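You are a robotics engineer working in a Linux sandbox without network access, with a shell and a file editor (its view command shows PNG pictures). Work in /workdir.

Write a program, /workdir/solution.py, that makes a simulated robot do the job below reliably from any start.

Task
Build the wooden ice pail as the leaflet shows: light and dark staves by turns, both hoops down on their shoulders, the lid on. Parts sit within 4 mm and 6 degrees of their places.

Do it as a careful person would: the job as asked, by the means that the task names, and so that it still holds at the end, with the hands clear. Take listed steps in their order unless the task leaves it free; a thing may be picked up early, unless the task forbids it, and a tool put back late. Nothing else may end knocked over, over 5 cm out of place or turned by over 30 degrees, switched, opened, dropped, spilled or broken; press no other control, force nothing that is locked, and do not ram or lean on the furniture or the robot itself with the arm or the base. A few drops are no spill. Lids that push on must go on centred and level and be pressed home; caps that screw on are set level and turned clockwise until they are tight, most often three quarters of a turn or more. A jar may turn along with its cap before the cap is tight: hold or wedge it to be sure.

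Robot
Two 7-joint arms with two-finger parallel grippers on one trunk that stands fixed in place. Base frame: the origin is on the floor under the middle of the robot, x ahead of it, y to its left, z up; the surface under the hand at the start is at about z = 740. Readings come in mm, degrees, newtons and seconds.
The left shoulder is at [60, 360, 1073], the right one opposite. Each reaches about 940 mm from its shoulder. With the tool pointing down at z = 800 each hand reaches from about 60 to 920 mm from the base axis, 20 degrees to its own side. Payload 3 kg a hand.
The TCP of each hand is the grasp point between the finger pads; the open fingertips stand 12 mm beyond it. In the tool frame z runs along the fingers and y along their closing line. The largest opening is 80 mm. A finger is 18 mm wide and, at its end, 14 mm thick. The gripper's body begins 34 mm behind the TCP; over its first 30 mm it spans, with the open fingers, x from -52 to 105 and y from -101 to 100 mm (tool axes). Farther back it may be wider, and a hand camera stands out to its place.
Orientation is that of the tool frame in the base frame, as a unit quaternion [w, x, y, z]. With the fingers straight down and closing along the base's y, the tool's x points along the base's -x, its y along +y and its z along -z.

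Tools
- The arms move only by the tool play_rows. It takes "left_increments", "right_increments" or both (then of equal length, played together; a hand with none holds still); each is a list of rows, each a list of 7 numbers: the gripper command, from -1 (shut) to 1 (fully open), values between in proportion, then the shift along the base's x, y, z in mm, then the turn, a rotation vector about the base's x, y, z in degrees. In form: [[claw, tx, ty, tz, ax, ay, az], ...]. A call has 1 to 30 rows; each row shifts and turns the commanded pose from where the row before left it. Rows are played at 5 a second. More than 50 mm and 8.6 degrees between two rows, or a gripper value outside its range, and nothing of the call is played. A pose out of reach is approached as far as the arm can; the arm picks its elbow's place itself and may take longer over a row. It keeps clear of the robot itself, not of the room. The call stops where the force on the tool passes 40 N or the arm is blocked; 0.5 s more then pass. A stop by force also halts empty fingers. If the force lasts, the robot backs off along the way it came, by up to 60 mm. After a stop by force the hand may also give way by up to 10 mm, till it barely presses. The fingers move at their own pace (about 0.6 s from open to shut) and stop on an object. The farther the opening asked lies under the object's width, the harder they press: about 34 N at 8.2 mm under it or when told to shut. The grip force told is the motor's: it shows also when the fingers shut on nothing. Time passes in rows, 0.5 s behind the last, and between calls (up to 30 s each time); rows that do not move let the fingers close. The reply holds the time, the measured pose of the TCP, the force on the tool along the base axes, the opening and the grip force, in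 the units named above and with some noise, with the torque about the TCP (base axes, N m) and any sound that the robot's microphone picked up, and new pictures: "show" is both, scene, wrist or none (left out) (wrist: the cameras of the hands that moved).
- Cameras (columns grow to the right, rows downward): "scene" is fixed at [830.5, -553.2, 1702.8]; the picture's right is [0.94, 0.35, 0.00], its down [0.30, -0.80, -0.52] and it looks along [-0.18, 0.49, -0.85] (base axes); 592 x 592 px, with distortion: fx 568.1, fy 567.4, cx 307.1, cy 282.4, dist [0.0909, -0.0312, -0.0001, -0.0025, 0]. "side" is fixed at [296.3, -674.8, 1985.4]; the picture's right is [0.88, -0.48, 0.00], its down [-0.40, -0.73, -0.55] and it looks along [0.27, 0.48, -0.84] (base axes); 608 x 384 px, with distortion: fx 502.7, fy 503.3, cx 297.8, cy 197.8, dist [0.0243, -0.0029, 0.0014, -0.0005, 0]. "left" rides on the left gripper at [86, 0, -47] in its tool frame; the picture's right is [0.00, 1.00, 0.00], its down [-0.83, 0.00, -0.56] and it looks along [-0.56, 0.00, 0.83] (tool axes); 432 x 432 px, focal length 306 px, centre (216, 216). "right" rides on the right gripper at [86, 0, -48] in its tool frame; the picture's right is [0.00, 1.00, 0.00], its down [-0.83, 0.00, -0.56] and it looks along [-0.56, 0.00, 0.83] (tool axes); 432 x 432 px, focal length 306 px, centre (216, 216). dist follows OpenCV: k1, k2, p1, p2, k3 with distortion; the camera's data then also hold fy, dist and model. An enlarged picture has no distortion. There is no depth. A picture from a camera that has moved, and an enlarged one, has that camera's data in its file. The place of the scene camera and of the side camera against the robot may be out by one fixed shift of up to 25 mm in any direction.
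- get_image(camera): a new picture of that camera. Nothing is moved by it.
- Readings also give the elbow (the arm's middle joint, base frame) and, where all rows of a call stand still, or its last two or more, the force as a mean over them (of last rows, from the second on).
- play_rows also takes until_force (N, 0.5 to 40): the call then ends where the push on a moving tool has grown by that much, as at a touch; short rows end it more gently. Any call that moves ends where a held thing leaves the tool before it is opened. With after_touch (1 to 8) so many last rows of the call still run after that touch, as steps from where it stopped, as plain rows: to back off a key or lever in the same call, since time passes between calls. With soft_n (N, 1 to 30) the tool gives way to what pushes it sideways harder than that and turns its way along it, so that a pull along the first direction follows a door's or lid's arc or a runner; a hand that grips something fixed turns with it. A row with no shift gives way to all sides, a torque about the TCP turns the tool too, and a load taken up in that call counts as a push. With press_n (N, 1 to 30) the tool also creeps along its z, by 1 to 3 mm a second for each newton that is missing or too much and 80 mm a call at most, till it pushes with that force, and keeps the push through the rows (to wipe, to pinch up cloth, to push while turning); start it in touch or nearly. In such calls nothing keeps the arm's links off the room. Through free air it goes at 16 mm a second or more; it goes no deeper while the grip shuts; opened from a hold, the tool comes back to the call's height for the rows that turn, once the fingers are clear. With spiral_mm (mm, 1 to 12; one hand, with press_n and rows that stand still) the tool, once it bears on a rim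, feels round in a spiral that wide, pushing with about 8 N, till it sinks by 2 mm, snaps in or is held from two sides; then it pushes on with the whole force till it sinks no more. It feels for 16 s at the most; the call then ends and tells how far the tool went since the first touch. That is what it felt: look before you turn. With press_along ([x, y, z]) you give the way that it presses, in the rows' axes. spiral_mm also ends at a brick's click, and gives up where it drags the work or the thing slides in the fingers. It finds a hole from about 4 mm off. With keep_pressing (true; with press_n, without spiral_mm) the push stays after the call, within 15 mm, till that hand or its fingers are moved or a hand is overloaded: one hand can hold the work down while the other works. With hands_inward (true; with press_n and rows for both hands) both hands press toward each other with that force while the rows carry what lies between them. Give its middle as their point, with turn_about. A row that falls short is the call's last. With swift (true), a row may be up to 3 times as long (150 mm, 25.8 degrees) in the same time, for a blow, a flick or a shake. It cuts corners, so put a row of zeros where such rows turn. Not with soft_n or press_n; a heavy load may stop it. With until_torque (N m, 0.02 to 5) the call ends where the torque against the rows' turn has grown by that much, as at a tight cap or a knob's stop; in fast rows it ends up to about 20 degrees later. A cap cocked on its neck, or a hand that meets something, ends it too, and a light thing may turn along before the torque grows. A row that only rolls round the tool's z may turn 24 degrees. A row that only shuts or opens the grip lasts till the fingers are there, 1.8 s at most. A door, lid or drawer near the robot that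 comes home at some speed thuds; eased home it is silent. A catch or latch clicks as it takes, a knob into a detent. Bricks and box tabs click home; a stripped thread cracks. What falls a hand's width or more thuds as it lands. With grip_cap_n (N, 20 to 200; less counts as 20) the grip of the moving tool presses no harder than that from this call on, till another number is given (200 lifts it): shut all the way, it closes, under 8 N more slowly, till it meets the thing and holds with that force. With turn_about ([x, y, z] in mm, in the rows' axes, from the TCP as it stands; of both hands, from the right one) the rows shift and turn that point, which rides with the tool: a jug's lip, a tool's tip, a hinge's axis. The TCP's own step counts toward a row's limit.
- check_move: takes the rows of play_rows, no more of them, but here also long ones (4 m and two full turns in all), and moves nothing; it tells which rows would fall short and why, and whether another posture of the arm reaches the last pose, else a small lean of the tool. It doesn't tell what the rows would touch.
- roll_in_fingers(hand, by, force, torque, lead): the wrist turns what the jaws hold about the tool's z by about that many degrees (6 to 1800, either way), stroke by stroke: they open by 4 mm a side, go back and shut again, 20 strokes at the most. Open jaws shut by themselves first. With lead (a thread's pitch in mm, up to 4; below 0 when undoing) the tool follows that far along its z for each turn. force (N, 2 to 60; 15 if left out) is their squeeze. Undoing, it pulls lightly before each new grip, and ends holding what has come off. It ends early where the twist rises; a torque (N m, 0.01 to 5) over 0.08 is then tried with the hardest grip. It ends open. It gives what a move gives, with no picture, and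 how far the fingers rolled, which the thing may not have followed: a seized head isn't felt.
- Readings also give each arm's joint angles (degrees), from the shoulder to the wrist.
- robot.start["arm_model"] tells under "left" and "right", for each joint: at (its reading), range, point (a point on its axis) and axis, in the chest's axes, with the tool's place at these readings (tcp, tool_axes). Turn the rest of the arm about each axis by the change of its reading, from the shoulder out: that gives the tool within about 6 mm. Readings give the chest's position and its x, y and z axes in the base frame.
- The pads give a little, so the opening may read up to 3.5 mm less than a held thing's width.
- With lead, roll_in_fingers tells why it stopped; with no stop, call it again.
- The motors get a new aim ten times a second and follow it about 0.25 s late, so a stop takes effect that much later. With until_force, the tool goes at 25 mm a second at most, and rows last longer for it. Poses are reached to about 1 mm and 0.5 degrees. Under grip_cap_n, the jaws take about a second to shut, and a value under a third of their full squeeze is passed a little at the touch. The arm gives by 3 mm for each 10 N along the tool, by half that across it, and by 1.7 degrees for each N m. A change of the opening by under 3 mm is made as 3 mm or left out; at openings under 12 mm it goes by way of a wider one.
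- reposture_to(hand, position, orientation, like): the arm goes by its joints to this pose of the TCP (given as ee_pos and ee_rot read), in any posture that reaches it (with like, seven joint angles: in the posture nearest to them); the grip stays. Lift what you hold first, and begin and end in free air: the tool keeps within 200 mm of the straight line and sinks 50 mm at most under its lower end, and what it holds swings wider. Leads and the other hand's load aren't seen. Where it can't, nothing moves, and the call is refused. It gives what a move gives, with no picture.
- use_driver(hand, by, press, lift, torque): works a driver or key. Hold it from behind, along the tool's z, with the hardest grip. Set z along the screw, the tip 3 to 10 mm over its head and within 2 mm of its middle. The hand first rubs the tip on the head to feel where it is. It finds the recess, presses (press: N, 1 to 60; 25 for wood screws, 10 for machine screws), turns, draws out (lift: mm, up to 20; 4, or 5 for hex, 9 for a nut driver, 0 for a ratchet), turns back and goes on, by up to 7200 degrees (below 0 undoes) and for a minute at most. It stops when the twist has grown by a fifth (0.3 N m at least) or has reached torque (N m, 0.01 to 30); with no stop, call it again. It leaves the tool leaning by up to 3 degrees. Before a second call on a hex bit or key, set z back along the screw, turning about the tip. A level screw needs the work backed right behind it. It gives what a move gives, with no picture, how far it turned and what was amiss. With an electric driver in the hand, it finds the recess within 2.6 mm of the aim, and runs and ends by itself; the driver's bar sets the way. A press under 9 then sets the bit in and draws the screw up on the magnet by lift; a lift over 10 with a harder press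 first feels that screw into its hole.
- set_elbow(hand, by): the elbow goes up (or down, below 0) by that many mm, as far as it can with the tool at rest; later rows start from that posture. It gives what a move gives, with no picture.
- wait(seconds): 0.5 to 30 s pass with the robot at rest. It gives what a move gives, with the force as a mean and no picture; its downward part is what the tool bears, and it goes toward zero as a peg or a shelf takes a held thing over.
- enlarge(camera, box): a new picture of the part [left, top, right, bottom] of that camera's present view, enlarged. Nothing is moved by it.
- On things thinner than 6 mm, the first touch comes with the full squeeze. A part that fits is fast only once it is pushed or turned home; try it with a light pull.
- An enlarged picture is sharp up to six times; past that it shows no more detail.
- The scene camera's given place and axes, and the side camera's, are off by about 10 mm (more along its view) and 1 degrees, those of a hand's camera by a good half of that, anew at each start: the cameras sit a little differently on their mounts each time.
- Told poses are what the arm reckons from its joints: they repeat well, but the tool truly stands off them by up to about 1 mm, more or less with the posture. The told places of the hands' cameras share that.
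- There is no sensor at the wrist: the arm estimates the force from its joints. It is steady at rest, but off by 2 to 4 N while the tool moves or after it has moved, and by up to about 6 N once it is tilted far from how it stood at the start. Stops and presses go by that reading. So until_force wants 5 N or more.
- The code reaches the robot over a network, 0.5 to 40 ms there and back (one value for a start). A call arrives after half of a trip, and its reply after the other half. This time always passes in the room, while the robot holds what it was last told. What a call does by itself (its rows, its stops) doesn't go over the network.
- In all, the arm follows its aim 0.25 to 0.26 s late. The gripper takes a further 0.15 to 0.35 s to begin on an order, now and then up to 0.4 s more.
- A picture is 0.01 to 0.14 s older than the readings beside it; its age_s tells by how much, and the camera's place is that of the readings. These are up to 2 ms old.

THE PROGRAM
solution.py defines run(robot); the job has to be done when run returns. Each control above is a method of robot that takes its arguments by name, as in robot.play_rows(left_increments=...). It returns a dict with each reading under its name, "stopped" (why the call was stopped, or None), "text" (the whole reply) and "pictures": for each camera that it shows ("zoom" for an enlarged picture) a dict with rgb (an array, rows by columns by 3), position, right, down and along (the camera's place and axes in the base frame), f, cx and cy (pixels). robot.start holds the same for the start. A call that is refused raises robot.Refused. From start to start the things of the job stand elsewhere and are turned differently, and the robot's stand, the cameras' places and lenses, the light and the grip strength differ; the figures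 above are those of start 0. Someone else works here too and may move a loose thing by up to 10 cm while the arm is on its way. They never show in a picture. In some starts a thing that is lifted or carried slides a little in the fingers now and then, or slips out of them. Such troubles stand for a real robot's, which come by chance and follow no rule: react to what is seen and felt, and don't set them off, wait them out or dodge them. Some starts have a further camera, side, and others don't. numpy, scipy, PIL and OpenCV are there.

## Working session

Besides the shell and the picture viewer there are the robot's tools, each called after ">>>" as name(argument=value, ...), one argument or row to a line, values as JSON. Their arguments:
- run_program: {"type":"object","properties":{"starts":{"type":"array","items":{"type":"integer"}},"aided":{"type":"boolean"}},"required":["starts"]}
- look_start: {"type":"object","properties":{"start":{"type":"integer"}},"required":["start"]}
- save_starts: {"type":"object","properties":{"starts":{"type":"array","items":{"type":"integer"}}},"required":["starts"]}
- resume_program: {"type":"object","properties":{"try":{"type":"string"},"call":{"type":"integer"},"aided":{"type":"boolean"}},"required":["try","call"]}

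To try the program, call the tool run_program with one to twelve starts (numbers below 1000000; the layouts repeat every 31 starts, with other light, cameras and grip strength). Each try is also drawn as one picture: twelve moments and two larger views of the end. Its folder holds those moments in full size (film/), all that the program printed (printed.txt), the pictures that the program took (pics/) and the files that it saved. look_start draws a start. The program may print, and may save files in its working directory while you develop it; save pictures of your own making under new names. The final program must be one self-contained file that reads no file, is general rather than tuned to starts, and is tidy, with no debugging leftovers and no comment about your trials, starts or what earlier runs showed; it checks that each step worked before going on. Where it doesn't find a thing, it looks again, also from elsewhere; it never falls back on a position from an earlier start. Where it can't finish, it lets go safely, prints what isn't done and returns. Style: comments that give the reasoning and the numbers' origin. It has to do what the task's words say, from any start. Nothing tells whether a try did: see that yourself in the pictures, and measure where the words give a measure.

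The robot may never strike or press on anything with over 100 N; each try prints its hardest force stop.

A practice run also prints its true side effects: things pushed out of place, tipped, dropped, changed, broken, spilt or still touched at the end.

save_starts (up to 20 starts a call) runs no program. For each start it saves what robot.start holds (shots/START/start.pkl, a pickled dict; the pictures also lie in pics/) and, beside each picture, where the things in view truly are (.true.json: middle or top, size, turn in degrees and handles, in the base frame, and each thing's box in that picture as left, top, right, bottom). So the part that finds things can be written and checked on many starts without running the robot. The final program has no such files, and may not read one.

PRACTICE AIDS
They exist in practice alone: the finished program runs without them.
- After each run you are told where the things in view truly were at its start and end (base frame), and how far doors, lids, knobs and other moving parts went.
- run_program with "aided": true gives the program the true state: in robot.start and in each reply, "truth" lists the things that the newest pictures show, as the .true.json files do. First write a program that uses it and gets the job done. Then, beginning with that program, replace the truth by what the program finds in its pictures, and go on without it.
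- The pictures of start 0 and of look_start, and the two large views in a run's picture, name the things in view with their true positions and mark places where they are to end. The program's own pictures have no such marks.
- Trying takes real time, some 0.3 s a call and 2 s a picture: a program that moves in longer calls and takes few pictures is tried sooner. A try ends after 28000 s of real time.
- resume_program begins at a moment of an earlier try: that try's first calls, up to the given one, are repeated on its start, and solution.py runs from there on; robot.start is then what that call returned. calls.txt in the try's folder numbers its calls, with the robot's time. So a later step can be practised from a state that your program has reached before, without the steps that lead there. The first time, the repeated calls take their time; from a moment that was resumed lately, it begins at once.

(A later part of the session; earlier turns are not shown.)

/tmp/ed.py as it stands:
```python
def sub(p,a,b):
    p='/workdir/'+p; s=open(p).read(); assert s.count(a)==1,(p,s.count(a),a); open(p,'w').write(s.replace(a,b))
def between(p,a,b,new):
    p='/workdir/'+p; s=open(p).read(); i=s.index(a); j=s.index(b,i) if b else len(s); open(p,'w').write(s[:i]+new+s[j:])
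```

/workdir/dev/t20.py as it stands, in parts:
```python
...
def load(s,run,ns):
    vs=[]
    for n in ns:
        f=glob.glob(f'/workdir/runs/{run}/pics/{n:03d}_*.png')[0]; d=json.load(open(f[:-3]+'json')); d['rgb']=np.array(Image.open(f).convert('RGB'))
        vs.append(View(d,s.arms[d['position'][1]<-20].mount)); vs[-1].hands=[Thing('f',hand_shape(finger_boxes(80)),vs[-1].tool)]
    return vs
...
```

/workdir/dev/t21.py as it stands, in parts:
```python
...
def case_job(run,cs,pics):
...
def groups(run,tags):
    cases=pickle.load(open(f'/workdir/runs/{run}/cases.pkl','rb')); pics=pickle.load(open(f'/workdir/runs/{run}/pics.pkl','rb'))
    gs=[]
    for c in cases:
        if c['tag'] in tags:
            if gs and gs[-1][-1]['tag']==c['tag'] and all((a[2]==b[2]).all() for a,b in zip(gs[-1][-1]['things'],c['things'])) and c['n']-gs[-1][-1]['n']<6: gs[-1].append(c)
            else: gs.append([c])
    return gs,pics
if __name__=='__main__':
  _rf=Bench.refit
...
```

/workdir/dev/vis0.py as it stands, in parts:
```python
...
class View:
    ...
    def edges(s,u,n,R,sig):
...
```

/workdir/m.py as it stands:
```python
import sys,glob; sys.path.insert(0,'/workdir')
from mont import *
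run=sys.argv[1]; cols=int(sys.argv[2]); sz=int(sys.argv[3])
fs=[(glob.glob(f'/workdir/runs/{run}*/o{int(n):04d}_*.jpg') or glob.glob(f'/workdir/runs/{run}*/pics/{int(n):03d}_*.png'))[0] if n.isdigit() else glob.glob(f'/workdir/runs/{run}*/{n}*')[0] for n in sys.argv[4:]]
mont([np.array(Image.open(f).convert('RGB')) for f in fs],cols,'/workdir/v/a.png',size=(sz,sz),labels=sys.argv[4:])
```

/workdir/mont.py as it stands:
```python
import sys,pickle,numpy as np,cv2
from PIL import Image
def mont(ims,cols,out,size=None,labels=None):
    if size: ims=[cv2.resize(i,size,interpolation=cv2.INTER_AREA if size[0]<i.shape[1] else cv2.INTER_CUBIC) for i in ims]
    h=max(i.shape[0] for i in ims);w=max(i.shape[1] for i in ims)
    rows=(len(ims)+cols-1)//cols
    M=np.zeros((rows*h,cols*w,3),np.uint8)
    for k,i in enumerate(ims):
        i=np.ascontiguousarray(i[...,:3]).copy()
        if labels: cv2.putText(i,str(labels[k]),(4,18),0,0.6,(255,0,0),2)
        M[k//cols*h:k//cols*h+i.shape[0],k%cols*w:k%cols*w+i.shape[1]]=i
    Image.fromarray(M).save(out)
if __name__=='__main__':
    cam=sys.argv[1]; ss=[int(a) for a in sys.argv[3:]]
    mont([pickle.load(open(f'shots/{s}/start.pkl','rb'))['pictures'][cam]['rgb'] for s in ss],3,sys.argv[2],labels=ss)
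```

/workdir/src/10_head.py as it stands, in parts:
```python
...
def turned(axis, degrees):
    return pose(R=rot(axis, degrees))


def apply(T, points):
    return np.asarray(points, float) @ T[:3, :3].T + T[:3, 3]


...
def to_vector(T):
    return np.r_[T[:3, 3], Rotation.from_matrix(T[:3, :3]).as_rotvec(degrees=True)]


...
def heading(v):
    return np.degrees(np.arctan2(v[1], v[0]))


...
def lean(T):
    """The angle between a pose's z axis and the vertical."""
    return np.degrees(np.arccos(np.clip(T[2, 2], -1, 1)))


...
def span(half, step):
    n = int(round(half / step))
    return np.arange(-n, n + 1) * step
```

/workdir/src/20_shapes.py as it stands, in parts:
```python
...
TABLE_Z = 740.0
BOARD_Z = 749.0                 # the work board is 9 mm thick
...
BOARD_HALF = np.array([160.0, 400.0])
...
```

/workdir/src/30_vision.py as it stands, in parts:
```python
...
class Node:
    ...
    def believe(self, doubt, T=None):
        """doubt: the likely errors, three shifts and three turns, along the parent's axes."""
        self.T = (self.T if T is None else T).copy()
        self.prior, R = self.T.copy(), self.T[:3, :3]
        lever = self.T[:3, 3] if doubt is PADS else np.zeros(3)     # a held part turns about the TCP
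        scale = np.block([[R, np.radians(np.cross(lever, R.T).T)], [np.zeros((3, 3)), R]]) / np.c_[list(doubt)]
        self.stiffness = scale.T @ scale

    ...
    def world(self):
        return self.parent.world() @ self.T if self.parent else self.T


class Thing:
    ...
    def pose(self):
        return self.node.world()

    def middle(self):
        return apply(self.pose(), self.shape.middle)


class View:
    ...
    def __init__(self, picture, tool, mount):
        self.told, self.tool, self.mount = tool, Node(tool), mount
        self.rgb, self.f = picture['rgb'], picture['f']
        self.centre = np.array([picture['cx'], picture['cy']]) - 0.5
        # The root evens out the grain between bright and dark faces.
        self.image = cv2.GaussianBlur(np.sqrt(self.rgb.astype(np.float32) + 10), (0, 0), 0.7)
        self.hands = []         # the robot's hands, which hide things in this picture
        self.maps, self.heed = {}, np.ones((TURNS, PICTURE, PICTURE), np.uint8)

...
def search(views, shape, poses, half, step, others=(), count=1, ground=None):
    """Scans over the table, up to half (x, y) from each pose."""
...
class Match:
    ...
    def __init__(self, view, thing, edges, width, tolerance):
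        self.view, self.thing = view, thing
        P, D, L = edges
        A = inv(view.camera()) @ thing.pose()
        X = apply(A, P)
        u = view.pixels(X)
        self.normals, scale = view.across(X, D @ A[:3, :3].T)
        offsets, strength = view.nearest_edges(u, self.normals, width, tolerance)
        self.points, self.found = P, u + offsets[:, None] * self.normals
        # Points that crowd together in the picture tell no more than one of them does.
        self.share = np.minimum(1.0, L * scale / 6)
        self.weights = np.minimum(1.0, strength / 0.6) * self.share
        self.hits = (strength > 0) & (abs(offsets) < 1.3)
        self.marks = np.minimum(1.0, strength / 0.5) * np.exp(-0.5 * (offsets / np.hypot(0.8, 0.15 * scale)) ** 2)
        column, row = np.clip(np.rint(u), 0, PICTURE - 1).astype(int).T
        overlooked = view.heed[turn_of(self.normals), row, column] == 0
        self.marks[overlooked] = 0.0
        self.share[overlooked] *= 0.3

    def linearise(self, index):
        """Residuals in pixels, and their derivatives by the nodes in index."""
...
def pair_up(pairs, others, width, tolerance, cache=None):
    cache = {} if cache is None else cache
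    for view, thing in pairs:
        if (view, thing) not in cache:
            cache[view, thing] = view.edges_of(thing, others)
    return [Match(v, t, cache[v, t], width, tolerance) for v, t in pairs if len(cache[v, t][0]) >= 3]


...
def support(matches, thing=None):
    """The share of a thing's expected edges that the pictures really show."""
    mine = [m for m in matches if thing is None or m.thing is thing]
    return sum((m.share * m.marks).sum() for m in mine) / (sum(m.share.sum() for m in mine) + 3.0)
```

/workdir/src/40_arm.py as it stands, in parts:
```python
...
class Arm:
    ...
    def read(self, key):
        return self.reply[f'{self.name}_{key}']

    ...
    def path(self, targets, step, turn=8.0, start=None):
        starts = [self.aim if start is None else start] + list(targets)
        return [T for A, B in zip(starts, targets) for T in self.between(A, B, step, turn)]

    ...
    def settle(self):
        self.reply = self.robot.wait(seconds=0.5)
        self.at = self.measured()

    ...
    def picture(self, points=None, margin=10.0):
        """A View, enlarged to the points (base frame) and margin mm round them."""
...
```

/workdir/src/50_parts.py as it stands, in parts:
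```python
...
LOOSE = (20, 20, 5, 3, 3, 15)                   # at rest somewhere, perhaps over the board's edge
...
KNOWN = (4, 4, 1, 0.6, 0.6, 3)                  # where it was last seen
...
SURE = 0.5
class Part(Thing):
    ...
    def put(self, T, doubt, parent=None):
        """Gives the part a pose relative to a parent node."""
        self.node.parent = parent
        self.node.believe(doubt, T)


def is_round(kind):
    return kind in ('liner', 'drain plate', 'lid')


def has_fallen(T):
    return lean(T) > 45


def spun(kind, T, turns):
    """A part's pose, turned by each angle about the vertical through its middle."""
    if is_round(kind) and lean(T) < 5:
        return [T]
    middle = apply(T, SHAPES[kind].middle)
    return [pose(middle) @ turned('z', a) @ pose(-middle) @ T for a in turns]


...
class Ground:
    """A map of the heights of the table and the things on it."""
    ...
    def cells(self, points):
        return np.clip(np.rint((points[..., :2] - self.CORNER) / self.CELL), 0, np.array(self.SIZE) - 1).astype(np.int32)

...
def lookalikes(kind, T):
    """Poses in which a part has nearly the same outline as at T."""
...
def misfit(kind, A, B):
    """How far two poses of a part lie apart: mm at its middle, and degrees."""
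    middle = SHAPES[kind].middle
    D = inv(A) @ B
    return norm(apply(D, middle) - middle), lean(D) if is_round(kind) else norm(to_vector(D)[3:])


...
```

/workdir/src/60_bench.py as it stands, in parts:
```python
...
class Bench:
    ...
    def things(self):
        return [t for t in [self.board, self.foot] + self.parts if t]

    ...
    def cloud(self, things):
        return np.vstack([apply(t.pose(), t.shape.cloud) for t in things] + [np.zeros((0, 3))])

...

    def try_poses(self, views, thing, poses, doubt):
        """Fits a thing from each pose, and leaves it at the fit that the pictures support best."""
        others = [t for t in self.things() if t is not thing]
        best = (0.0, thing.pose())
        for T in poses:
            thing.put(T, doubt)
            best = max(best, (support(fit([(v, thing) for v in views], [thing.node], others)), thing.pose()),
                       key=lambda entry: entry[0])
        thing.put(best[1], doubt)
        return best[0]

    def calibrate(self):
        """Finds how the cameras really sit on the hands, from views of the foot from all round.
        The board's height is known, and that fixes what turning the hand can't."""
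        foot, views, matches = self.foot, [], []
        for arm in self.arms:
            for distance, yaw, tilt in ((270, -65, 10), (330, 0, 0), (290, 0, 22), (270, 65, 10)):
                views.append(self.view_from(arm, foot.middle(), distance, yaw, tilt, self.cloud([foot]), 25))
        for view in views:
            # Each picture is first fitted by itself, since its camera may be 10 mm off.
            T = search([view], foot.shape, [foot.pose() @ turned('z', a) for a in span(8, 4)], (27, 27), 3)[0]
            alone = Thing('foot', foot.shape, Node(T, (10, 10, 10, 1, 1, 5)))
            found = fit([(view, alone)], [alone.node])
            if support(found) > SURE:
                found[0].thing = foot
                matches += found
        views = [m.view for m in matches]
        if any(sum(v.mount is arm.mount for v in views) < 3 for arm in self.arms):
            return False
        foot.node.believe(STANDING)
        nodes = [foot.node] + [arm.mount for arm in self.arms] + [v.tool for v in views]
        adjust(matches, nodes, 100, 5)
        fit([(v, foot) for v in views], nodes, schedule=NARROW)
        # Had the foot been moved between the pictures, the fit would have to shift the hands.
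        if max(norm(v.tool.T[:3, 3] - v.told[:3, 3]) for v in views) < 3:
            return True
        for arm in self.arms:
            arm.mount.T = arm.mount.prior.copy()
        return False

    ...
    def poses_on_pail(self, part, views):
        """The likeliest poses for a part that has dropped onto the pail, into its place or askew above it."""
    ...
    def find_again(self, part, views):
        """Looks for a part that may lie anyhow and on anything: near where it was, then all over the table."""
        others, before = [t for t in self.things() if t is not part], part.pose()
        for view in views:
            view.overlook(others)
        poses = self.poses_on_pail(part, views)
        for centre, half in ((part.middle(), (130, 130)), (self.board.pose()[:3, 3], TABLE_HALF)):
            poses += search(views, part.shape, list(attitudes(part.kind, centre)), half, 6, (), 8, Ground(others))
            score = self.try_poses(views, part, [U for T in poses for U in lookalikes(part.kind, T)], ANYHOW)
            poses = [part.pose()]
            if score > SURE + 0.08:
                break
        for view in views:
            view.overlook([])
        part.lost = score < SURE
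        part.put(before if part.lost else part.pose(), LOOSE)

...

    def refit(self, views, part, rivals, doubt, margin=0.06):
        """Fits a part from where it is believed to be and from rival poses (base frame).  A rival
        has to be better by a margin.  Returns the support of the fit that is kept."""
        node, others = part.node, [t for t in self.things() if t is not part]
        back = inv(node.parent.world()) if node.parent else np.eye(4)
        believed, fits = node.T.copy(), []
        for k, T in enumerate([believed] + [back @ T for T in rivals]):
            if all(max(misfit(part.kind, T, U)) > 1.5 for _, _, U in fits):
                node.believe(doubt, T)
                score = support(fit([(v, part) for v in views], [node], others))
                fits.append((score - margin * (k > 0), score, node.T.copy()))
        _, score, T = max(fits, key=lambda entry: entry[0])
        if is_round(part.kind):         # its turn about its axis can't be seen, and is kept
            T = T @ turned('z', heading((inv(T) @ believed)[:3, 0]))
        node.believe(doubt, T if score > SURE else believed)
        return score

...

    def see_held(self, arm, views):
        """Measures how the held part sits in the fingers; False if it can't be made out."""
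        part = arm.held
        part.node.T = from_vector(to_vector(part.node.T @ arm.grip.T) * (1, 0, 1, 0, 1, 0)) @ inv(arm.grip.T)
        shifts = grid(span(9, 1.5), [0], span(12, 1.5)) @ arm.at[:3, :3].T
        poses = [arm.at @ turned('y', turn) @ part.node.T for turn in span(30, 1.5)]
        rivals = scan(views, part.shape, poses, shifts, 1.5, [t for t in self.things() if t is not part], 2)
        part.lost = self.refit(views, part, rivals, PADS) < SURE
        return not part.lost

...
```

View /workdir/v/a.png

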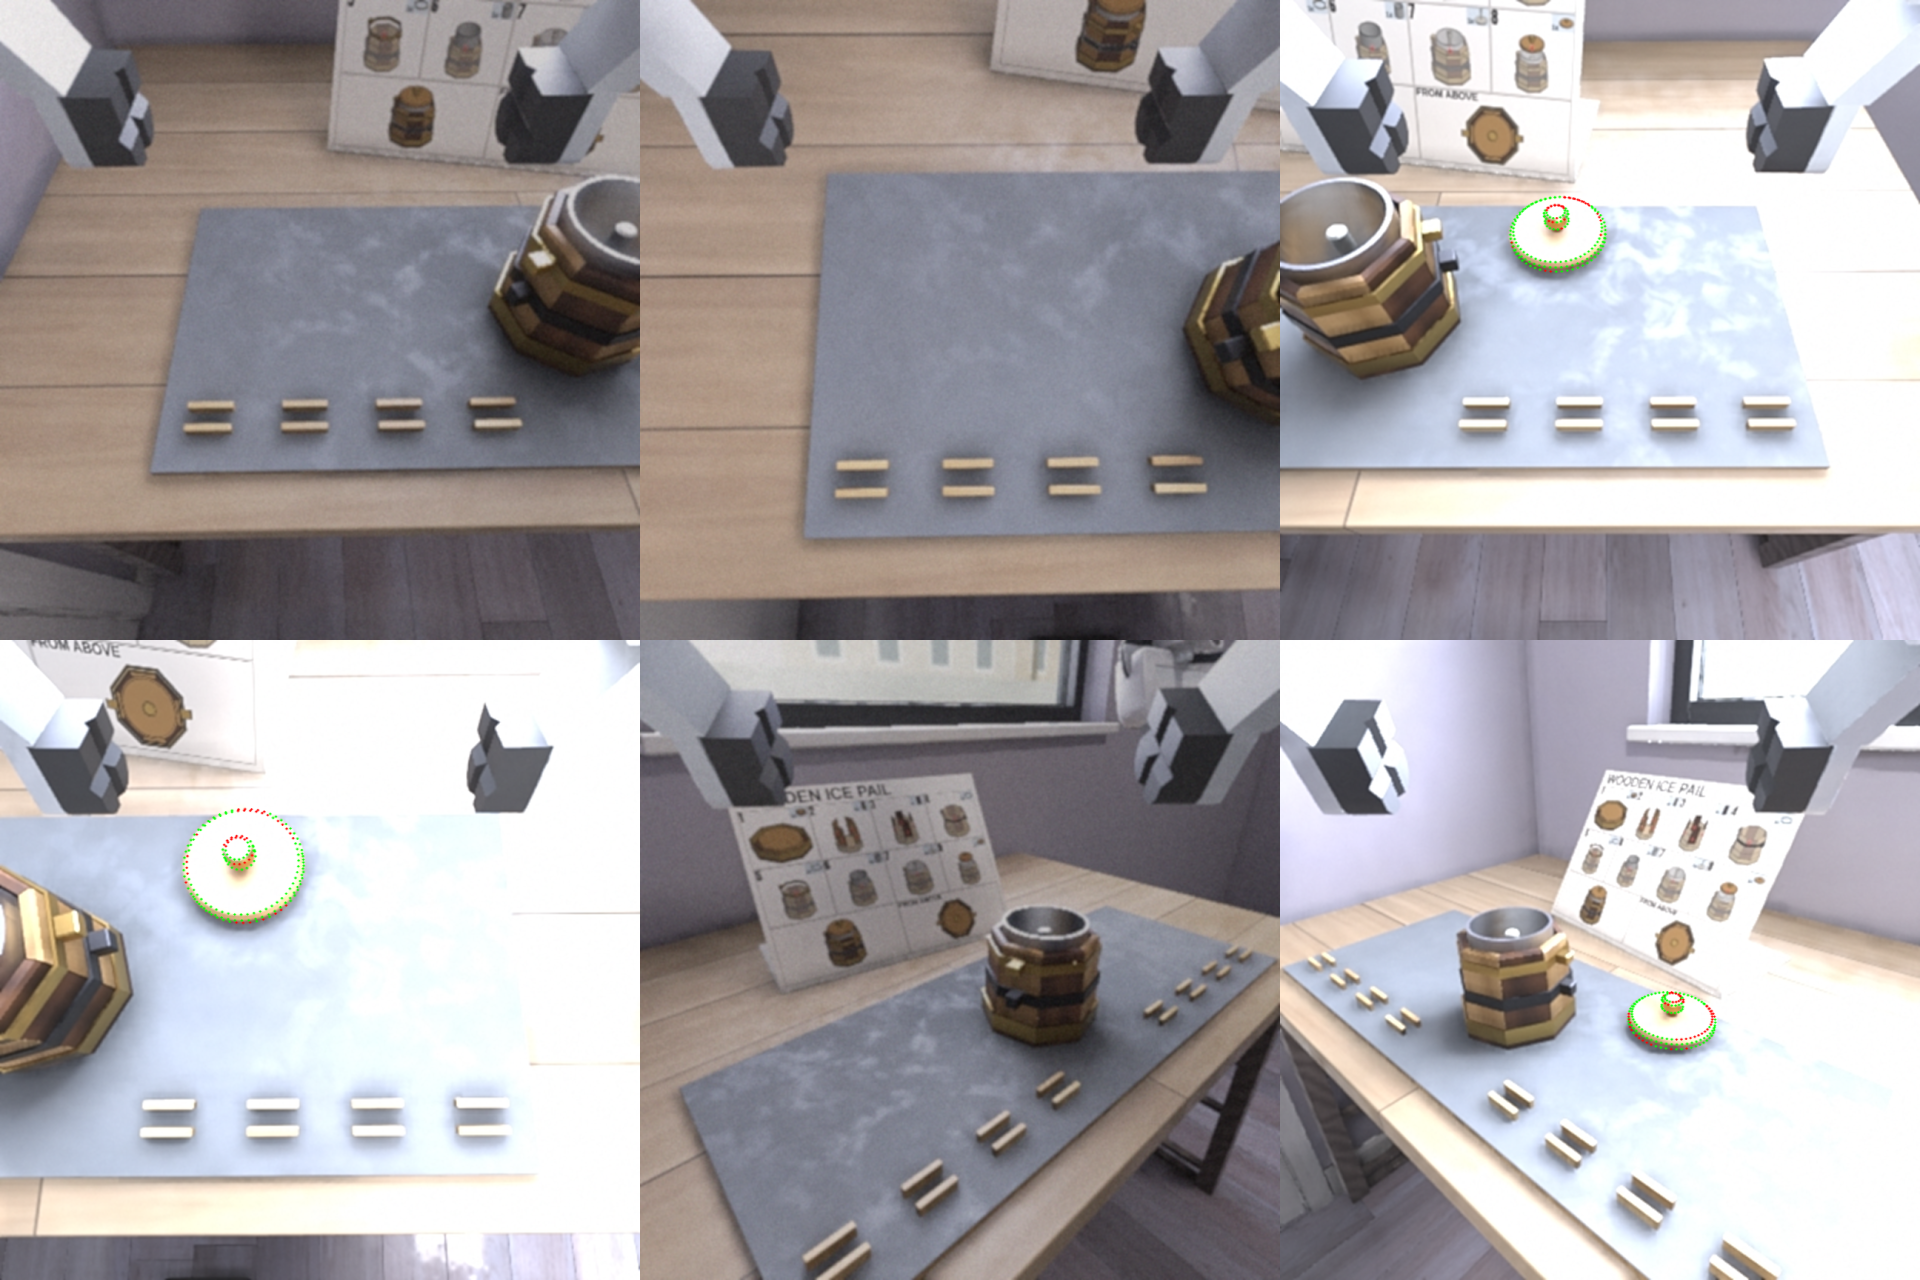

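```bash
cd /workdir && python - <<'E'
import sys; sys.path.insert(0,'/tmp')
from ed import *
# (c) burnt-out regions
sub('src/30_vision.py', """        self.hands = []         # the robot's hands, which hide things in this picture
""", """        self.burnt = cv2.erode(np.uint8(self.rgb.min(2) >= 245), np.ones((3, 3))) > 0      # white on white
        self.hands = []         # the robot's hands, which hide things in this picture
""")
sub('src/30_vision.py', """        self.marks[overlooked] = 0.0
        self.share[overlooked] *= 0.3
""", """        self.marks[overlooked] = 0.0
        # Where no edge could show, its absence says little.
        self.share[overlooked | (view.burnt[row, column] & (self.marks < 0.3))] *= 0.3
""")
# (a) sunk poses
sub('src/60_bench.py', '''        others = [t for t in self.things() if t is not thing]
        best = (0.0, thing.pose())
        for T in poses:
            thing.put(T, doubt)
            best = max(best, (support(fit([(v, thing) for v in views], [thing.node], others)), thing.pose()),
                       key=lambda entry: entry[0])
''', '''        others = [t for t in self.things() if t is not thing]
        best, ground = (0.0, thing.pose()), Ground(filter(None, [self.board]))
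        for T in poses:
            thing.put(T, doubt)
            score = support(fit([(v, thing) for v in views], [thing.node], others))
            # A fit may put a part 4 mm too low; one that is sunk deeper in the board rests on the wrong edges.
            points = self.cloud([thing])
            score -= 0.03 * max(0.0, (ground.firm[tuple(ground.cells(points).T)] - points[:, 2]).max() - 4)
            best = max(best, (score, thing.pose()), key=lambda entry: entry[0])
''')
sub('src/60_bench.py', "        poses = self.poses_on_pail(part, views)\n", "        poses = [before] + self.poses_on_pail(part, views)\n")
E
cat > dev/t26.py <<'E'
exec(open('/workdir/dev/t21.py').read().split("if __name__")[0])
run='032_start72'
cases=pickle.load(open(f'/workdir/runs/{run}/cases.pkl','rb')); pics=pickle.load(open(f'/workdir/runs/{run}/pics.pkl','rb'))
lid0=[t for t in [c for c in cases if c['n']==547][0]['things'] if t[0]=='lid'][0][2]
s,vs=case_job(run,[c for c in cases if 550<c['n']<572],pics)
lid=[p for p in s.parts if p.kind=='lid'][0]
_fit=fit
def fit(pairs,nodes,*a,**k):
    T=nodes[0].T.copy(); m=_fit(pairs,nodes,*a,**k); print('  ',apply(T,lid.shape.middle),'%.0f'%lean(T),'->',lid.middle(),'%.0f'%lean(nodes[0].T),'%.2f'%support(m)); return m
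for d in ((0,0,0),(-50,-60,0)):
    lid.put(pose(d)@lid0,LOOSE); s.find_again(lid,vs); print(lid.lost,to_vector(lid.pose()))
E
OMP_NUM_THREADS=1 python dev/t26.py
```

```text
   [ 841.24 -186.85  771.25] 0 -> [ 840.61 -185.56  770.08] 1 0.68
   [735.72 -17.32 896.65] 10 -> [736.82 -15.18 889.38] 12 0.18
   [724.33 -19.31 896.98] 0 -> [728.71 -16.2  887.67] 3 0.19
   [731.74 -22.72 896.34] 14 -> [730.69 -20.48 889.35] 8 0.17
   [ 840.24 -185.85  770.32] 0 -> [ 840.4  -185.65  770.3 ] 2 0.67
   [ 824.24 -191.85  770.32] 180 -> [ 837.39 -187.29  755.14] 178 0.66
   [ 830.24 -191.85  778.78] 11 -> [ 840.45 -185.66  770.3 ] 1 0.67
   [ 800.24 -175.85  772.52] 146 -> [ 822.04 -183.45  766.25] 166 0.48
   [ 840.24 -181.85  771.28] 169 -> [ 844.36 -186.59  765.23] 159 0.50
   [ 936.24 -139.85  764.06] 146 -> [ 947.09 -138.39  754.95] 152 0.45
   [ 918.24 -133.85  773.15] 135 -> [ 929.69 -126.22  763.1 ] 142 0.45
   [966.24 -79.85 794.62] 79 -> [958.21 -81.95 800.22] 89 0.38
False [ 841.13 -185.59  748.54    0.02   -1.38   -8.76]
   [ 791.24 -246.85  771.25] 0 -> [ 795.8  -245.88  761.53] 16 0.11
   [735.72 -17.32 896.65] 10 -> [736.82 -15.18 889.38] 12 0.18
   [724.33 -19.31 896.98] 0 -> [728.71 -16.2  887.67] 3 0.19
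   [731.74 -22.72 896.34] 14 -> [730.69 -20.48 889.35] 8 0.17
   [ 838.24 -187.85  770.32] 0 -> [ 840.61 -185.6   770.12] 2 0.66
   [ 826.24 -193.85  770.32] 180 -> [ 836.87 -187.4   755.53] 178 0.67
   [ 792.24 -187.85  772.52] 146 -> [ 811.74 -181.46  749.9 ] 146 0.41
   [ 916.24 -133.85  773.15] 135 -> [ 929.14 -125.8   763.15] 142 0.46
   [ 898.24 -139.85  790.11] 56 -> [ 900.86 -132.4   774.89] 69 0.39
   [ 808.24 -193.85  798.57] 56 -> [ 820.24 -196.4   785.68] 49 0.37
   [ 904.24 -115.85  787.72] 45 -> [ 907.18 -121.27  776.82] 49 0.29
   [ 916.24 -169.85  773.15] 135 -> [ 925.83 -151.33  762.98] 141 0.38
False [ 841.2  -185.63  748.58   -0.07   -1.56   -1.02]
```

```bash
cd /workdir && python - <<'E'
import sys; sys.path.insert(0,'/tmp')
from ed import *
sub('src/30_vision.py', """        self.marks[overlooked] = 0.0
        # Where no edge could show, its absence says little.
        self.share[overlooked | (view.burnt[row, column] & (self.marks < 0.3))] *= 0.3
""", """        self.marks[overlooked] = 0.0
        # Where no edge could show, its absence counts for less.
        self.share[overlooked] *= 0.3
        self.share[view.burnt[row, column] & (self.marks < 0.3)] *= 0.45
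""")
between('src/60_bench.py', '    def try_poses(', '    def calibrate(', '''    def sunk(self, thing):
        """How deep a thing's pose has it in the board or the table."""
        points = apply(inv(self.board.pose()), self.cloud([thing]))
        floor = np.where((abs(points[:, :2]) < BOARD_HALF).all(1), 0.0, TABLE_Z - BOARD_Z)
        return (floor - points[:, 2]).max()

    def try_poses(self, views, thing, poses, doubt):
        """Fits a thing from each pose, and leaves it at the fit that the pictures support best."""
        others = [t for t in self.things() if t is not thing]
        best = (0.0, thing.pose())
        for T in poses:
            thing.put(T, doubt)
            score = support(fit([(v, thing) for v in views], [thing.node], others))
            if self.board:      # a true fit from afar may be 4 mm too low; a deeper one rests on the wrong edges
                score -= 0.03 * max(0.0, self.sunk(thing) - 4)
            best = max(best, (score, thing.pose()), key=lambda entry: entry[0])
        thing.put(best[1], doubt)
        return best[0]

''')
between('src/60_bench.py', '    def refit(', '    def see_held(', '''    def refit(self, views, part, rivals, doubt, margin=0.06, tools=()):
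        """Fits a part from where it is believed to be and from rival poses (base frame).  A rival has to be
        better by a margin; the given views' tools may shift.  Returns the support of the fit that is kept."""
        node, others = part.node, [t for t in self.things() if t is not part]
        back = inv(node.parent.world()) if node.parent else np.eye(4)
        believed, fits = node.T.copy(), []
        for k, T in enumerate([believed] + [back @ T for T in rivals]):
            if all(max(misfit(part.kind, T, U)) > 1.5 for _, _, U in fits):
                node.believe(doubt, T)
                score = support(fit([(v, part) for v in views], [node, *tools], others))
                fits.append((score - margin * (k > 0), score, node.T.copy()))
                for tool in tools:
                    tool.T = tool.prior.copy()
        _, score, T = max(fits, key=lambda entry: entry[0])
        if is_round(part.kind):         # its turn about its axis can't be seen, and is kept
            T = T @ turned('z', heading((inv(T) @ believed)[:3, 0]))
        node.believe(doubt, T if score > SURE else believed)
        return score

    def look_at(self, arm, part, views):
        """Adds a picture to the views of a part at rest, and measures it; False if it isn't there."""
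        arm.settle()
        views.append(arm.picture(self.cloud([part]), 18))
        others = [t for t in self.things() if t is not part]
        rivals = search(views, part.shape, spun(part.kind, part.pose(), span(12, 3)), (16, 16), 2, others)
        if has_fallen(part.pose()):
            rivals += lookalikes(part.kind, rivals[0])
        # The hand goes on from where it is, so an earlier picture has to give way to the last one.
        earlier = [view.tool for view in views[:-1]]
        if self.refit(views, part, rivals, LOOSE if lean(part.pose()) > 3 else KNOWN, tools=earlier) < SURE:
            return False
        return support(pair_up([(views[-1], part)], others, 2, 1)) > SURE - 0.08

''')
E
cat > dev/t27.py <<'E'
# replay of all look pairs: old vs new
exec(open('/workdir/dev/t21.py').read().split("if __name__")[0])
res=[]
for d in sorted(glob.glob('/workdir/runs/032_*'))[int(sys.argv[1])::2]:
    run=d.split('/')[-1]
    cases=pickle.load(open(f'/workdir/runs/{run}/cases.pkl','rb')); pics=pickle.load(open(f'/workdir/runs/{run}/pics.pkl','rb'))
    L=[c for c in cases if c['tag']=='look']
    for a,b in zip(L,L[1:]):
        if b['n']-a['n']<=5 and a['subject']==b['subject']:
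            out=[]
            for new in (0,1):
                s,vs=case_job(run,[a,b],pics); part=s.things()[b['subject']]
                part.put(a['things'][a['subject']][2],KNOWN); part.seat=None
                others=[t for t in s.things() if t is not part]
                sc=s.refit(vs,part,[],LOOSE if lean(part.pose())>3 else KNOWN,tools=[vs[0].tool] if new else [])
                out.append((sc,support(pair_up([(vs[-1],part)],others,2,1)),part.pose()))
            print(run,b['n'],part.name,'%.2f %.2f -> %.2f %.2f'%(out[0][0],out[0][1],out[1][0],out[1][1]),to_vector(inv(out[0][2])@out[1][2]),'z %.1f %.1f'%(out[0][2][2,3],out[1][2][2,3]),flush=True)
E
(OMP_NUM_THREADS=1 python dev/t27.py 0 > /tmp/a0.txt & OMP_NUM_THREADS=1 python dev/t27.py 1 > /tmp/a1.txt; wait); cat /tmp/a0.txt /tmp/a1.txt | grep -v stave; cat /tmp/a0.txt /tmp/a1.txt | grep stave | awk 'NR%3==0'
```

```text
032_start50 399 black hoop 0.75 0.69 -> 0.79 0.75 [-0.63  0.    0.08  0.07  0.21 -0.03] z 749.0 749.0
032_start50 448 brass hoop 0.80 0.74 -> 0.80 0.75 [ 0.19 -0.05 -0.08 -0.   -0.01 -0.  ] z 749.5 749.4
032_start50 484 liner 0.70 0.68 -> 0.71 0.69 [ 0.07  0.02 -0.02 -0.05 -0.06 -0.  ] z 748.7 748.7
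032_start50 519 drain plate 0.85 0.83 -> 0.85 0.83 [ 0.03 -0.01  0.01  0.03  0.02  0.  ] z 749.5 749.5
032_start50 554 lid 0.75 0.62 -> 0.86 0.81 [-0.32 -0.13 -0.03 -0.09 -0.04 -0.  ] z 749.4 749.3
032_start65 389 black hoop 0.78 0.74 -> 0.79 0.77 [-0.22 -0.29 -0.19 -0.1  -0.05 -0.07] z 749.3 749.1
032_start65 424 brass hoop 0.76 0.62 -> 0.85 0.82 [-0.74 -0.4  -0.19 -0.03  0.18 -0.02] z 748.3 748.1
032_start65 460 liner 0.75 0.74 -> 0.78 0.77 [-0.11 -0.12  0.04 -0.05  0.08 -0.  ] z 749.2 749.2
032_start65 495 drain plate 0.86 0.83 -> 0.90 0.86 [ 0.12 -0.17 -0.1  -0.01  0.01  0.  ] z 748.3 748.2
032_start65 530 lid 0.84 0.79 -> 0.90 0.88 [ 0.21  0.21 -0.28  0.06 -0.03 -0.  ] z 748.4 748.1
032_start69 384 liner 0.75 0.73 -> 0.76 0.75 [ 0.07  0.13 -0.04  0.04 -0.   -0.  ] z 749.1 749.0
032_start69 409 black hoop 0.76 0.77 -> 0.76 0.78 [ 0.14  0.16 -0.01  0.05 -0.03  0.06] z 749.2 749.1
032_start69 458 brass hoop 0.84 0.85 -> 0.84 0.86 [ 0.    0.04 -0.04  0.03  0.02  0.02] z 749.5 749.5
032_start69 494 liner 0.76 0.72 -> 0.78 0.74 [-0.01 -0.09 -0.06  0.05  0.07  0.  ] z 761.8 761.7
032_start69 529 drain plate 0.86 0.86 -> 0.89 0.89 [ 0.05  0.15 -0.3  -0.05  0.03  0.  ] z 749.7 749.4
032_start69 564 lid 0.72 0.62 -> 0.93 0.92 [-0.48 -0.33  0.39  0.02 -0.07  0.  ] z 749.1 749.5
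032_start71 418 black hoop 0.71 0.69 -> 0.74 0.74 [-0.47  0.27 -0.27  0.11  0.   -0.04] z 749.6 749.3
032_start71 453 brass hoop 0.77 0.75 -> 0.78 0.77 [ 0.36  0.2  -0.24  0.04 -0.09  0.08] z 749.0 748.8
032_start71 489 liner 0.65 0.64 -> 0.70 0.69 [-0.06  0.26  0.19  0.13  0.04  0.  ] z 749.3 749.5
032_start71 524 drain plate 0.80 0.78 -> 0.88 0.85 [-0.03  0.19 -0.41 -0.05  0.03  0.  ] z 749.3 748.9
032_start71 559 lid 0.84 0.83 -> 0.90 0.88 [ 0.23 -0.04 -0.04  0.04 -0.14  0.  ] z 748.7 748.7
032_start62 352 black hoop 0.70 0.69 -> 0.71 0.71 [ 0.6  -0.03 -0.19  0.04 -0.1  -0.14] z 749.4 749.2
032_start62 387 brass hoop 0.80 0.73 -> 0.82 0.77 [-0.35 -0.14 -0.15 -0.05  0.06 -0.03] z 749.7 749.5
032_start62 423 liner 0.69 0.65 -> 0.70 0.66 [-0.07 -0.06 -0.01 -0.03 -0.01 -0.  ] z 749.4 749.4
032_start62 463 liner 0.74 0.70 -> 0.75 0.71 [ 0.3   0.2  -0.23  0.01 -0.04  0.  ] z 749.6 749.4
032_start62 498 drain plate 0.88 0.84 -> 0.89 0.85 [-0.    0.11 -0.16 -0.    0.02  0.  ] z 749.6 749.5
032_start62 533 lid 0.92 0.91 -> 0.94 0.93 [ 0.1   0.02 -0.02  0.03 -0.01  0.  ] z 749.6 749.6
032_start68 351 black hoop 0.74 0.70 -> 0.74 0.69 [-0.27 -0.18  0.08  0.02  0.07  0.2 ] z 748.4 748.5
032_start68 386 brass hoop 0.78 0.78 -> 0.77 0.73 [-0.2  -0.04 -0.3  -0.03 -0.09  0.  ] z 749.4 749.1
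032_start68 423 liner 0.74 0.73 -> 0.76 0.75 [ 0.05 -0.07 -0.13  0.06  0.01  0.  ] z 749.6 749.4
032_start68 458 drain plate 0.71 0.66 -> 0.90 0.87 [ 0.17  0.59 -0.97 -0.13  0.14  0.  ] z 749.8 748.9
032_start68 493 lid 0.88 0.82 -> 0.89 0.83 [-0.02  0.06  0.01 -0.   -0.01  0.  ] z 749.2 749.2
032_start72 381 liner 0.69 0.66 -> 0.71 0.67 [-0.1   0.05  0.07  0.05  0.08 -0.  ] z 748.8 748.9
032_start72 406 black hoop 0.69 0.68 -> 0.69 0.68 [ 0.14 -0.07  0.01 -0.01 -0.04 -0.05] z 748.0 748.0
032_start72 441 brass hoop 0.63 0.61 -> 0.68 0.66 [ 0.6   0.18 -0.24 -0.08 -0.12  0.04] z 748.1 747.9
032_start72 477 liner 0.70 0.68 -> 0.75 0.71 [ 0.15 -0.14 -0.04 -0.01 -0.04  0.  ] z 761.1 761.0
032_start72 512 drain plate 0.75 0.72 -> 0.81 0.79 [ 0.29  0.03 -0.11 -0.02 -0.05  0.  ] z 749.8 749.7
032_start72 547 lid 0.64 0.44 -> 0.79 0.76 [ 0.63  0.41 -0.39 -0.06 -0.08 -0.  ] z 749.7 749.3
032_start50 129 light stave 0.78 0.77 -> 0.79 0.77 [-0.12 -0.05  0.18  0.06  0.06  0.07] z 748.8 749.0
032_start50 263 dark stave 0.78 0.70 -> 0.79 0.71 [-0.12  0.09  0.3  -0.09  0.05 -0.1 ] z 749.3 749.7
032_start50 365 dark stave 0.75 0.63 -> 0.77 0.67 [ 0.02  0.31 -0.03 -0.03 -0.02  0.02] z 748.8 748.8
032_start65 113 light stave 0.74 0.74 -> 0.74 0.73 [-0.03  0.34 -0.18  0.04  0.    0.08] z 749.7 749.5
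032_start65 219 light stave 0.81 0.80 -> 0.82 0.80 [-0.03  0.07  0.05 -0.05  0.01 -0.03] z 749.3 749.3
032_start65 321 dark stave 0.75 0.67 -> 0.77 0.73 [ 0.01  0.52  0.22  0.01 -0.01 -0.  ] z 749.2 749.4
032_start69 116 light stave 0.78 0.74 -> 0.79 0.76 [-0.01 -0.09  0.17 -0.04 -0.01 -0.05] z 759.5 759.7
032_start69 212 light stave 0.81 0.77 -> 0.84 0.82 [ 0.06 -0.03 -0.33  0.01 -0.02  0.03] z 749.4 749.1
032_start69 315 dark stave 0.78 0.71 -> 0.80 0.75 [-0.15  0.41  0.41 -0.12  0.06 -0.1 ] z 748.9 749.4
032_start71 118 light stave 0.81 0.78 -> 0.82 0.80 [ 0.04  0.35 -0.25  0.01 -0.03 -0.01] z 749.8 749.5
032_start71 214 light stave 0.80 0.81 -> 0.82 0.82 [-0.22 -0.12  0.13 -0.2   0.09 -0.2 ] z 749.4 749.5
032_start71 316 dark stave 0.79 0.77 -> 0.79 0.76 [-0.02  0.15  0.21 -0.04  0.01 -0.  ] z 748.7 748.9
032_start62 52 light stave 0.80 0.79 -> 0.80 0.80 [ 0.03  0.15 -0.08  0.03 -0.01  0.04] z 749.8 749.7
032_start62 148 light stave 0.76 0.75 -> 0.76 0.76 [-0.1   0.    0.12  0.06  0.04  0.05] z 749.5 749.6
032_start62 250 dark stave 0.78 0.72 -> 0.78 0.73 [ 0.1  -0.42 -0.23 -0.04 -0.05  0.03] z 749.8 749.6
032_start68 50 light stave 0.79 0.74 -> 0.79 0.75 [-0.04  0.09  0.06 -0.06  0.02 -0.01] z 749.1 749.1
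032_start68 147 light stave 0.79 0.76 -> 0.80 0.78 [ 0.01  0.17  0.48 -0.03 -0.03  0.02] z 748.8 749.3
032_start68 249 dark stave 0.80 0.75 -> 0.82 0.79 [ 0.05 -0.39 -0.04 -0.   -0.02 -0.03] z 749.1 749.0
032_start70 52 light stave 0.75 0.70 -> 0.76 0.70 [-0.11 -0.29  0.22  0.08  0.05  0.07] z 749.3 749.6
032_start70 148 light stave 0.80 0.79 -> 0.80 0.80 [ 0.05 -0.15 -0.17 -0.04 -0.03  0.01] z 749.1 749.0
032_start70 312 dark stave 0.76 0.75 -> 0.76 0.75 [-0.03  0.11  0.04 -0.01  0.02 -0.04] z 749.2 749.3
032_start70 600 dark stave 0.74 0.73 -> 0.81 0.82 [ 0.3  -0.69 -0.99  0.23 -0.13  0.29] z 750.0 749.0
032_start70 886 dark stave 0.79 0.79 -> 0.82 0.82 [ 0.05  0.03 -0.33  0.02 -0.02  0.05] z 749.0 748.7
032_start70 1174 dark stave 0.75 0.71 -> 0.77 0.75 [ 0.09  0.6  -0.39  0.05 -0.06 -0.02] z 749.8 749.4
032_start70 1462 dark stave 0.74 0.68 -> 0.77 0.76 [ 0.04  0.38 -0.27 -0.07 -0.02  0.05] z 749.7 749.5
032_start72 141 light stave 0.66 0.59 -> 0.66 0.59 [-0.01 -0.02 -0.01 -0.01  0.01  0.02] z 749.4 749.3
032_start72 243 dark stave 0.80 0.74 -> 0.81 0.74 [ 0.    0.09  0.1  -0.07  0.    0.02] z 749.0 749.1
032_start72 346 dark stave 0.72 0.68 -> 0.75 0.73 [ 0.09 -0.22 -0.33 -0.01 -0.01  0.04] z 749.2 748.9
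```

```bash
cd /workdir && grep -h "  find \| find " runs/02[25]_*/log.txt runs/03[02]_*/log.txt | sed 's/.*find //' | sed -E 's/\[[^]]*\] \[/[/' | sort -k1,1 -t'[' | awk -F'[' '{split($2,a,","); print $1, a[1], a[2], a[3], a[4], a[5], a[6]}' | sort -k1,1 | awk '{k=$1; c[k]++; print}' | grep -v hoop | sort -k1,1 -k3,4 | awk '{c[$1]++; if (c[$1]<7) print}'; grep -h " find " runs/02[25]_*/log.txt runs/03[02]_*/log.txt | grep hoop | sed 's/.*find //' | sed -E 's/\[[^]]*\] \[/[/' | sort -t'[' -k2 | head -12; grep -h " foot \[.*\] \[\| board \[.*\] \[" runs/03[02]_*/log.txt | grep -v "meas\|inspect" | sed 's/.*\] \[/[/' | sort | head -12
```

```text
drain plate False  0.44  0.27  0.25  0.21]  
drain plate False  0.46  0.3  0.27  0.25]  
drain plate True  0.51  0.28  0.25  0.22]  
drain plate True  0.63  0.21  0.2  0.17]  
drain plate True  0.66  0.24  0.21  0.2]  
drain plate True  0.73  0.26  0.24  0.24]  
lid True  0.59  0.31  0.29  0.27]  
lid True  0.62  0.32  0.27  0.25]  
lid True  0.68  0.33  0.28  0.27]  
lid True  0.71  0.35  0.27  0.24]  
lid True  0.72  0.34  0.31  0.26]  
lid True  0.73  0.32  0.26  0.24]  
liner False  0.46  0.39  0.28  0.25]  
liner False  0.49  0.42  0.31  0.18]  
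liner True  0.52  0.42  0.35  0.32]  
liner True  0.56  0.35  0.32  0.28]  
liner True  0.58  0.39  0.29  0.26]  
liner True  0.59  0.36  0.35  0.27]  
brass hoop True [0.58, 0.56, 0.55, 0.53, 0.53, 0.53]
black hoop True [0.62, 0.56, 0.55, 0.54, 0.28, 0.28]
black hoop True [0.62, 0.57, 0.57, 0.56, 0.47, 0.41]
black hoop True [0.64, 0.59, 0.58, 0.58, 0.41, 0.39]
black hoop True [0.65, 0.53, 0.52, 0.52, 0.41, 0.4]
black hoop True [0.65, 0.58, 0.57, 0.54, 0.31, 0.3]
black hoop True [0.66, 0.61, 0.61, 0.6, 0.36, 0.35]
brass hoop True [0.67, 0.59, 0.57, 0.57, 0.56, 0.55]
black hoop True [0.67, 0.59, 0.58, 0.58, 0.37, 0.35]
black hoop True [0.68, 0.62, 0.62, 0.61, 0.45, 0.41]
black hoop True [0.69, 0.61, 0.6, 0.59, 0.27, 0.26]
brass hoop True [0.69, 0.62, 0.61, 0.61, 0.56, 0.53]
[0.55, 0.34, 0.29, 0.24]
[0.63, 0.39, 0.29, 0.3]
[0.64, 0.37, 0.27, 0.22]
[0.64, 0.51, 0.56]
[0.64, 0.72, 0.61]
[0.65, 0.28, 0.22, 0.22]
[0.65, 0.46, 0.49]
[0.65, 0.5, 0.48]
[0.66, 0.28, 0.26, 0.24]
[0.67, 0.22, 0.29, 0.25]
[0.67, 0.28, 0.23, 0.21]
[0.67, 0.76, 0.64]
```

```bash
cd /workdir && grep " find liner" runs/02[25]_*/log.txt runs/03[02]_*/log.txt | cut -c1-200 | sort -t'[' -k4 | head -8
```

```text
runs/032_start71/log.txt:[  56 t  93.0]  find liner False [818.86 178.72 747.42   0.42   0.78  -7.15] [0.46, 0.39, 0.28, 0.25]
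runs/032_start71/log.txt:[  41 t  63.7]  find liner False [815.64 180.06 745.6    0.94   2.43  -4.53] [0.49, 0.42, 0.31, 0.18]
runs/032_start71/log.txt:[  70 t 121.0]  find liner True [817.53 179.4  747.18   0.72   1.55  -6.62] [0.52, 0.42, 0.35, 0.32]
runs/032_start72/log.txt:[  41 t  64.1]  find liner True [743.09 175.2  748.83   0.67   2.29   6.51] [0.56, 0.35, 0.32, 0.28]
runs/025_start32/log.txt:[  41 t  63.7]  find liner True [815.16 232.59 749.52   0.2    1.84  -7.97] [0.58, 0.39, 0.29, 0.26]
runs/025_start39/log.txt:[  41 t  64.3]  find liner True [852.07 139.2  749.55   0.9    1.94  -9.66] [0.59, 0.36, 0.35, 0.27]
runs/022_start59/log.txt:[  41 t  63.8]  find liner True [868.01 133.14 748.53   0.62   1.01  -5.39] [0.63, 0.4, 0.34, 0.31]
runs/022_start60/log.txt:[  41 t  63.7]  find liner True [820.57 134.21 748.67   0.88   1.3   -5.5 ] [0.63, 0.43, 0.37, 0.28]
```

```bash
cd /workdir && python m.py 032_start71 3 640 4 7 46 49 60 63; grep -h "liner" runs/032_start71/log.txt | head -8 | cut -c1-200
```

```text
[  41 t  63.7]  find liner False [815.64 180.06 745.6    0.94   2.43  -4.53] [0.49, 0.42, 0.31, 0.18]
[  56 t  93.0]  find liner False [818.86 178.72 747.42   0.42   0.78  -7.15] [0.46, 0.39, 0.28, 0.25]
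[  70 t 121.0]  find liner True [817.53 179.4  747.18   0.72   1.55  -6.62] [0.52, 0.42, 0.35, 0.32]
[  70 t 121.0] liner [817.53 179.4  747.18   0.72   1.55  -6.62]
[ 109 t 188.4]  again liner found [821.77 177.79 798.46] lean 1 xz 0.01 [0.54, 0.54, 0.53, 0.52, 0.51, 0.51]
[ 109 t 188.4] liner [822.47 177.87 746.47   0.12  -0.77  -3.32]
[ 480 t 772.7] === add liner
[ 481 t 772.7]  plan liner left dislike 0 slot -30 [732.47   6.82] yaw 27>23 tilt 1>-0 stretch 662 636 []
```

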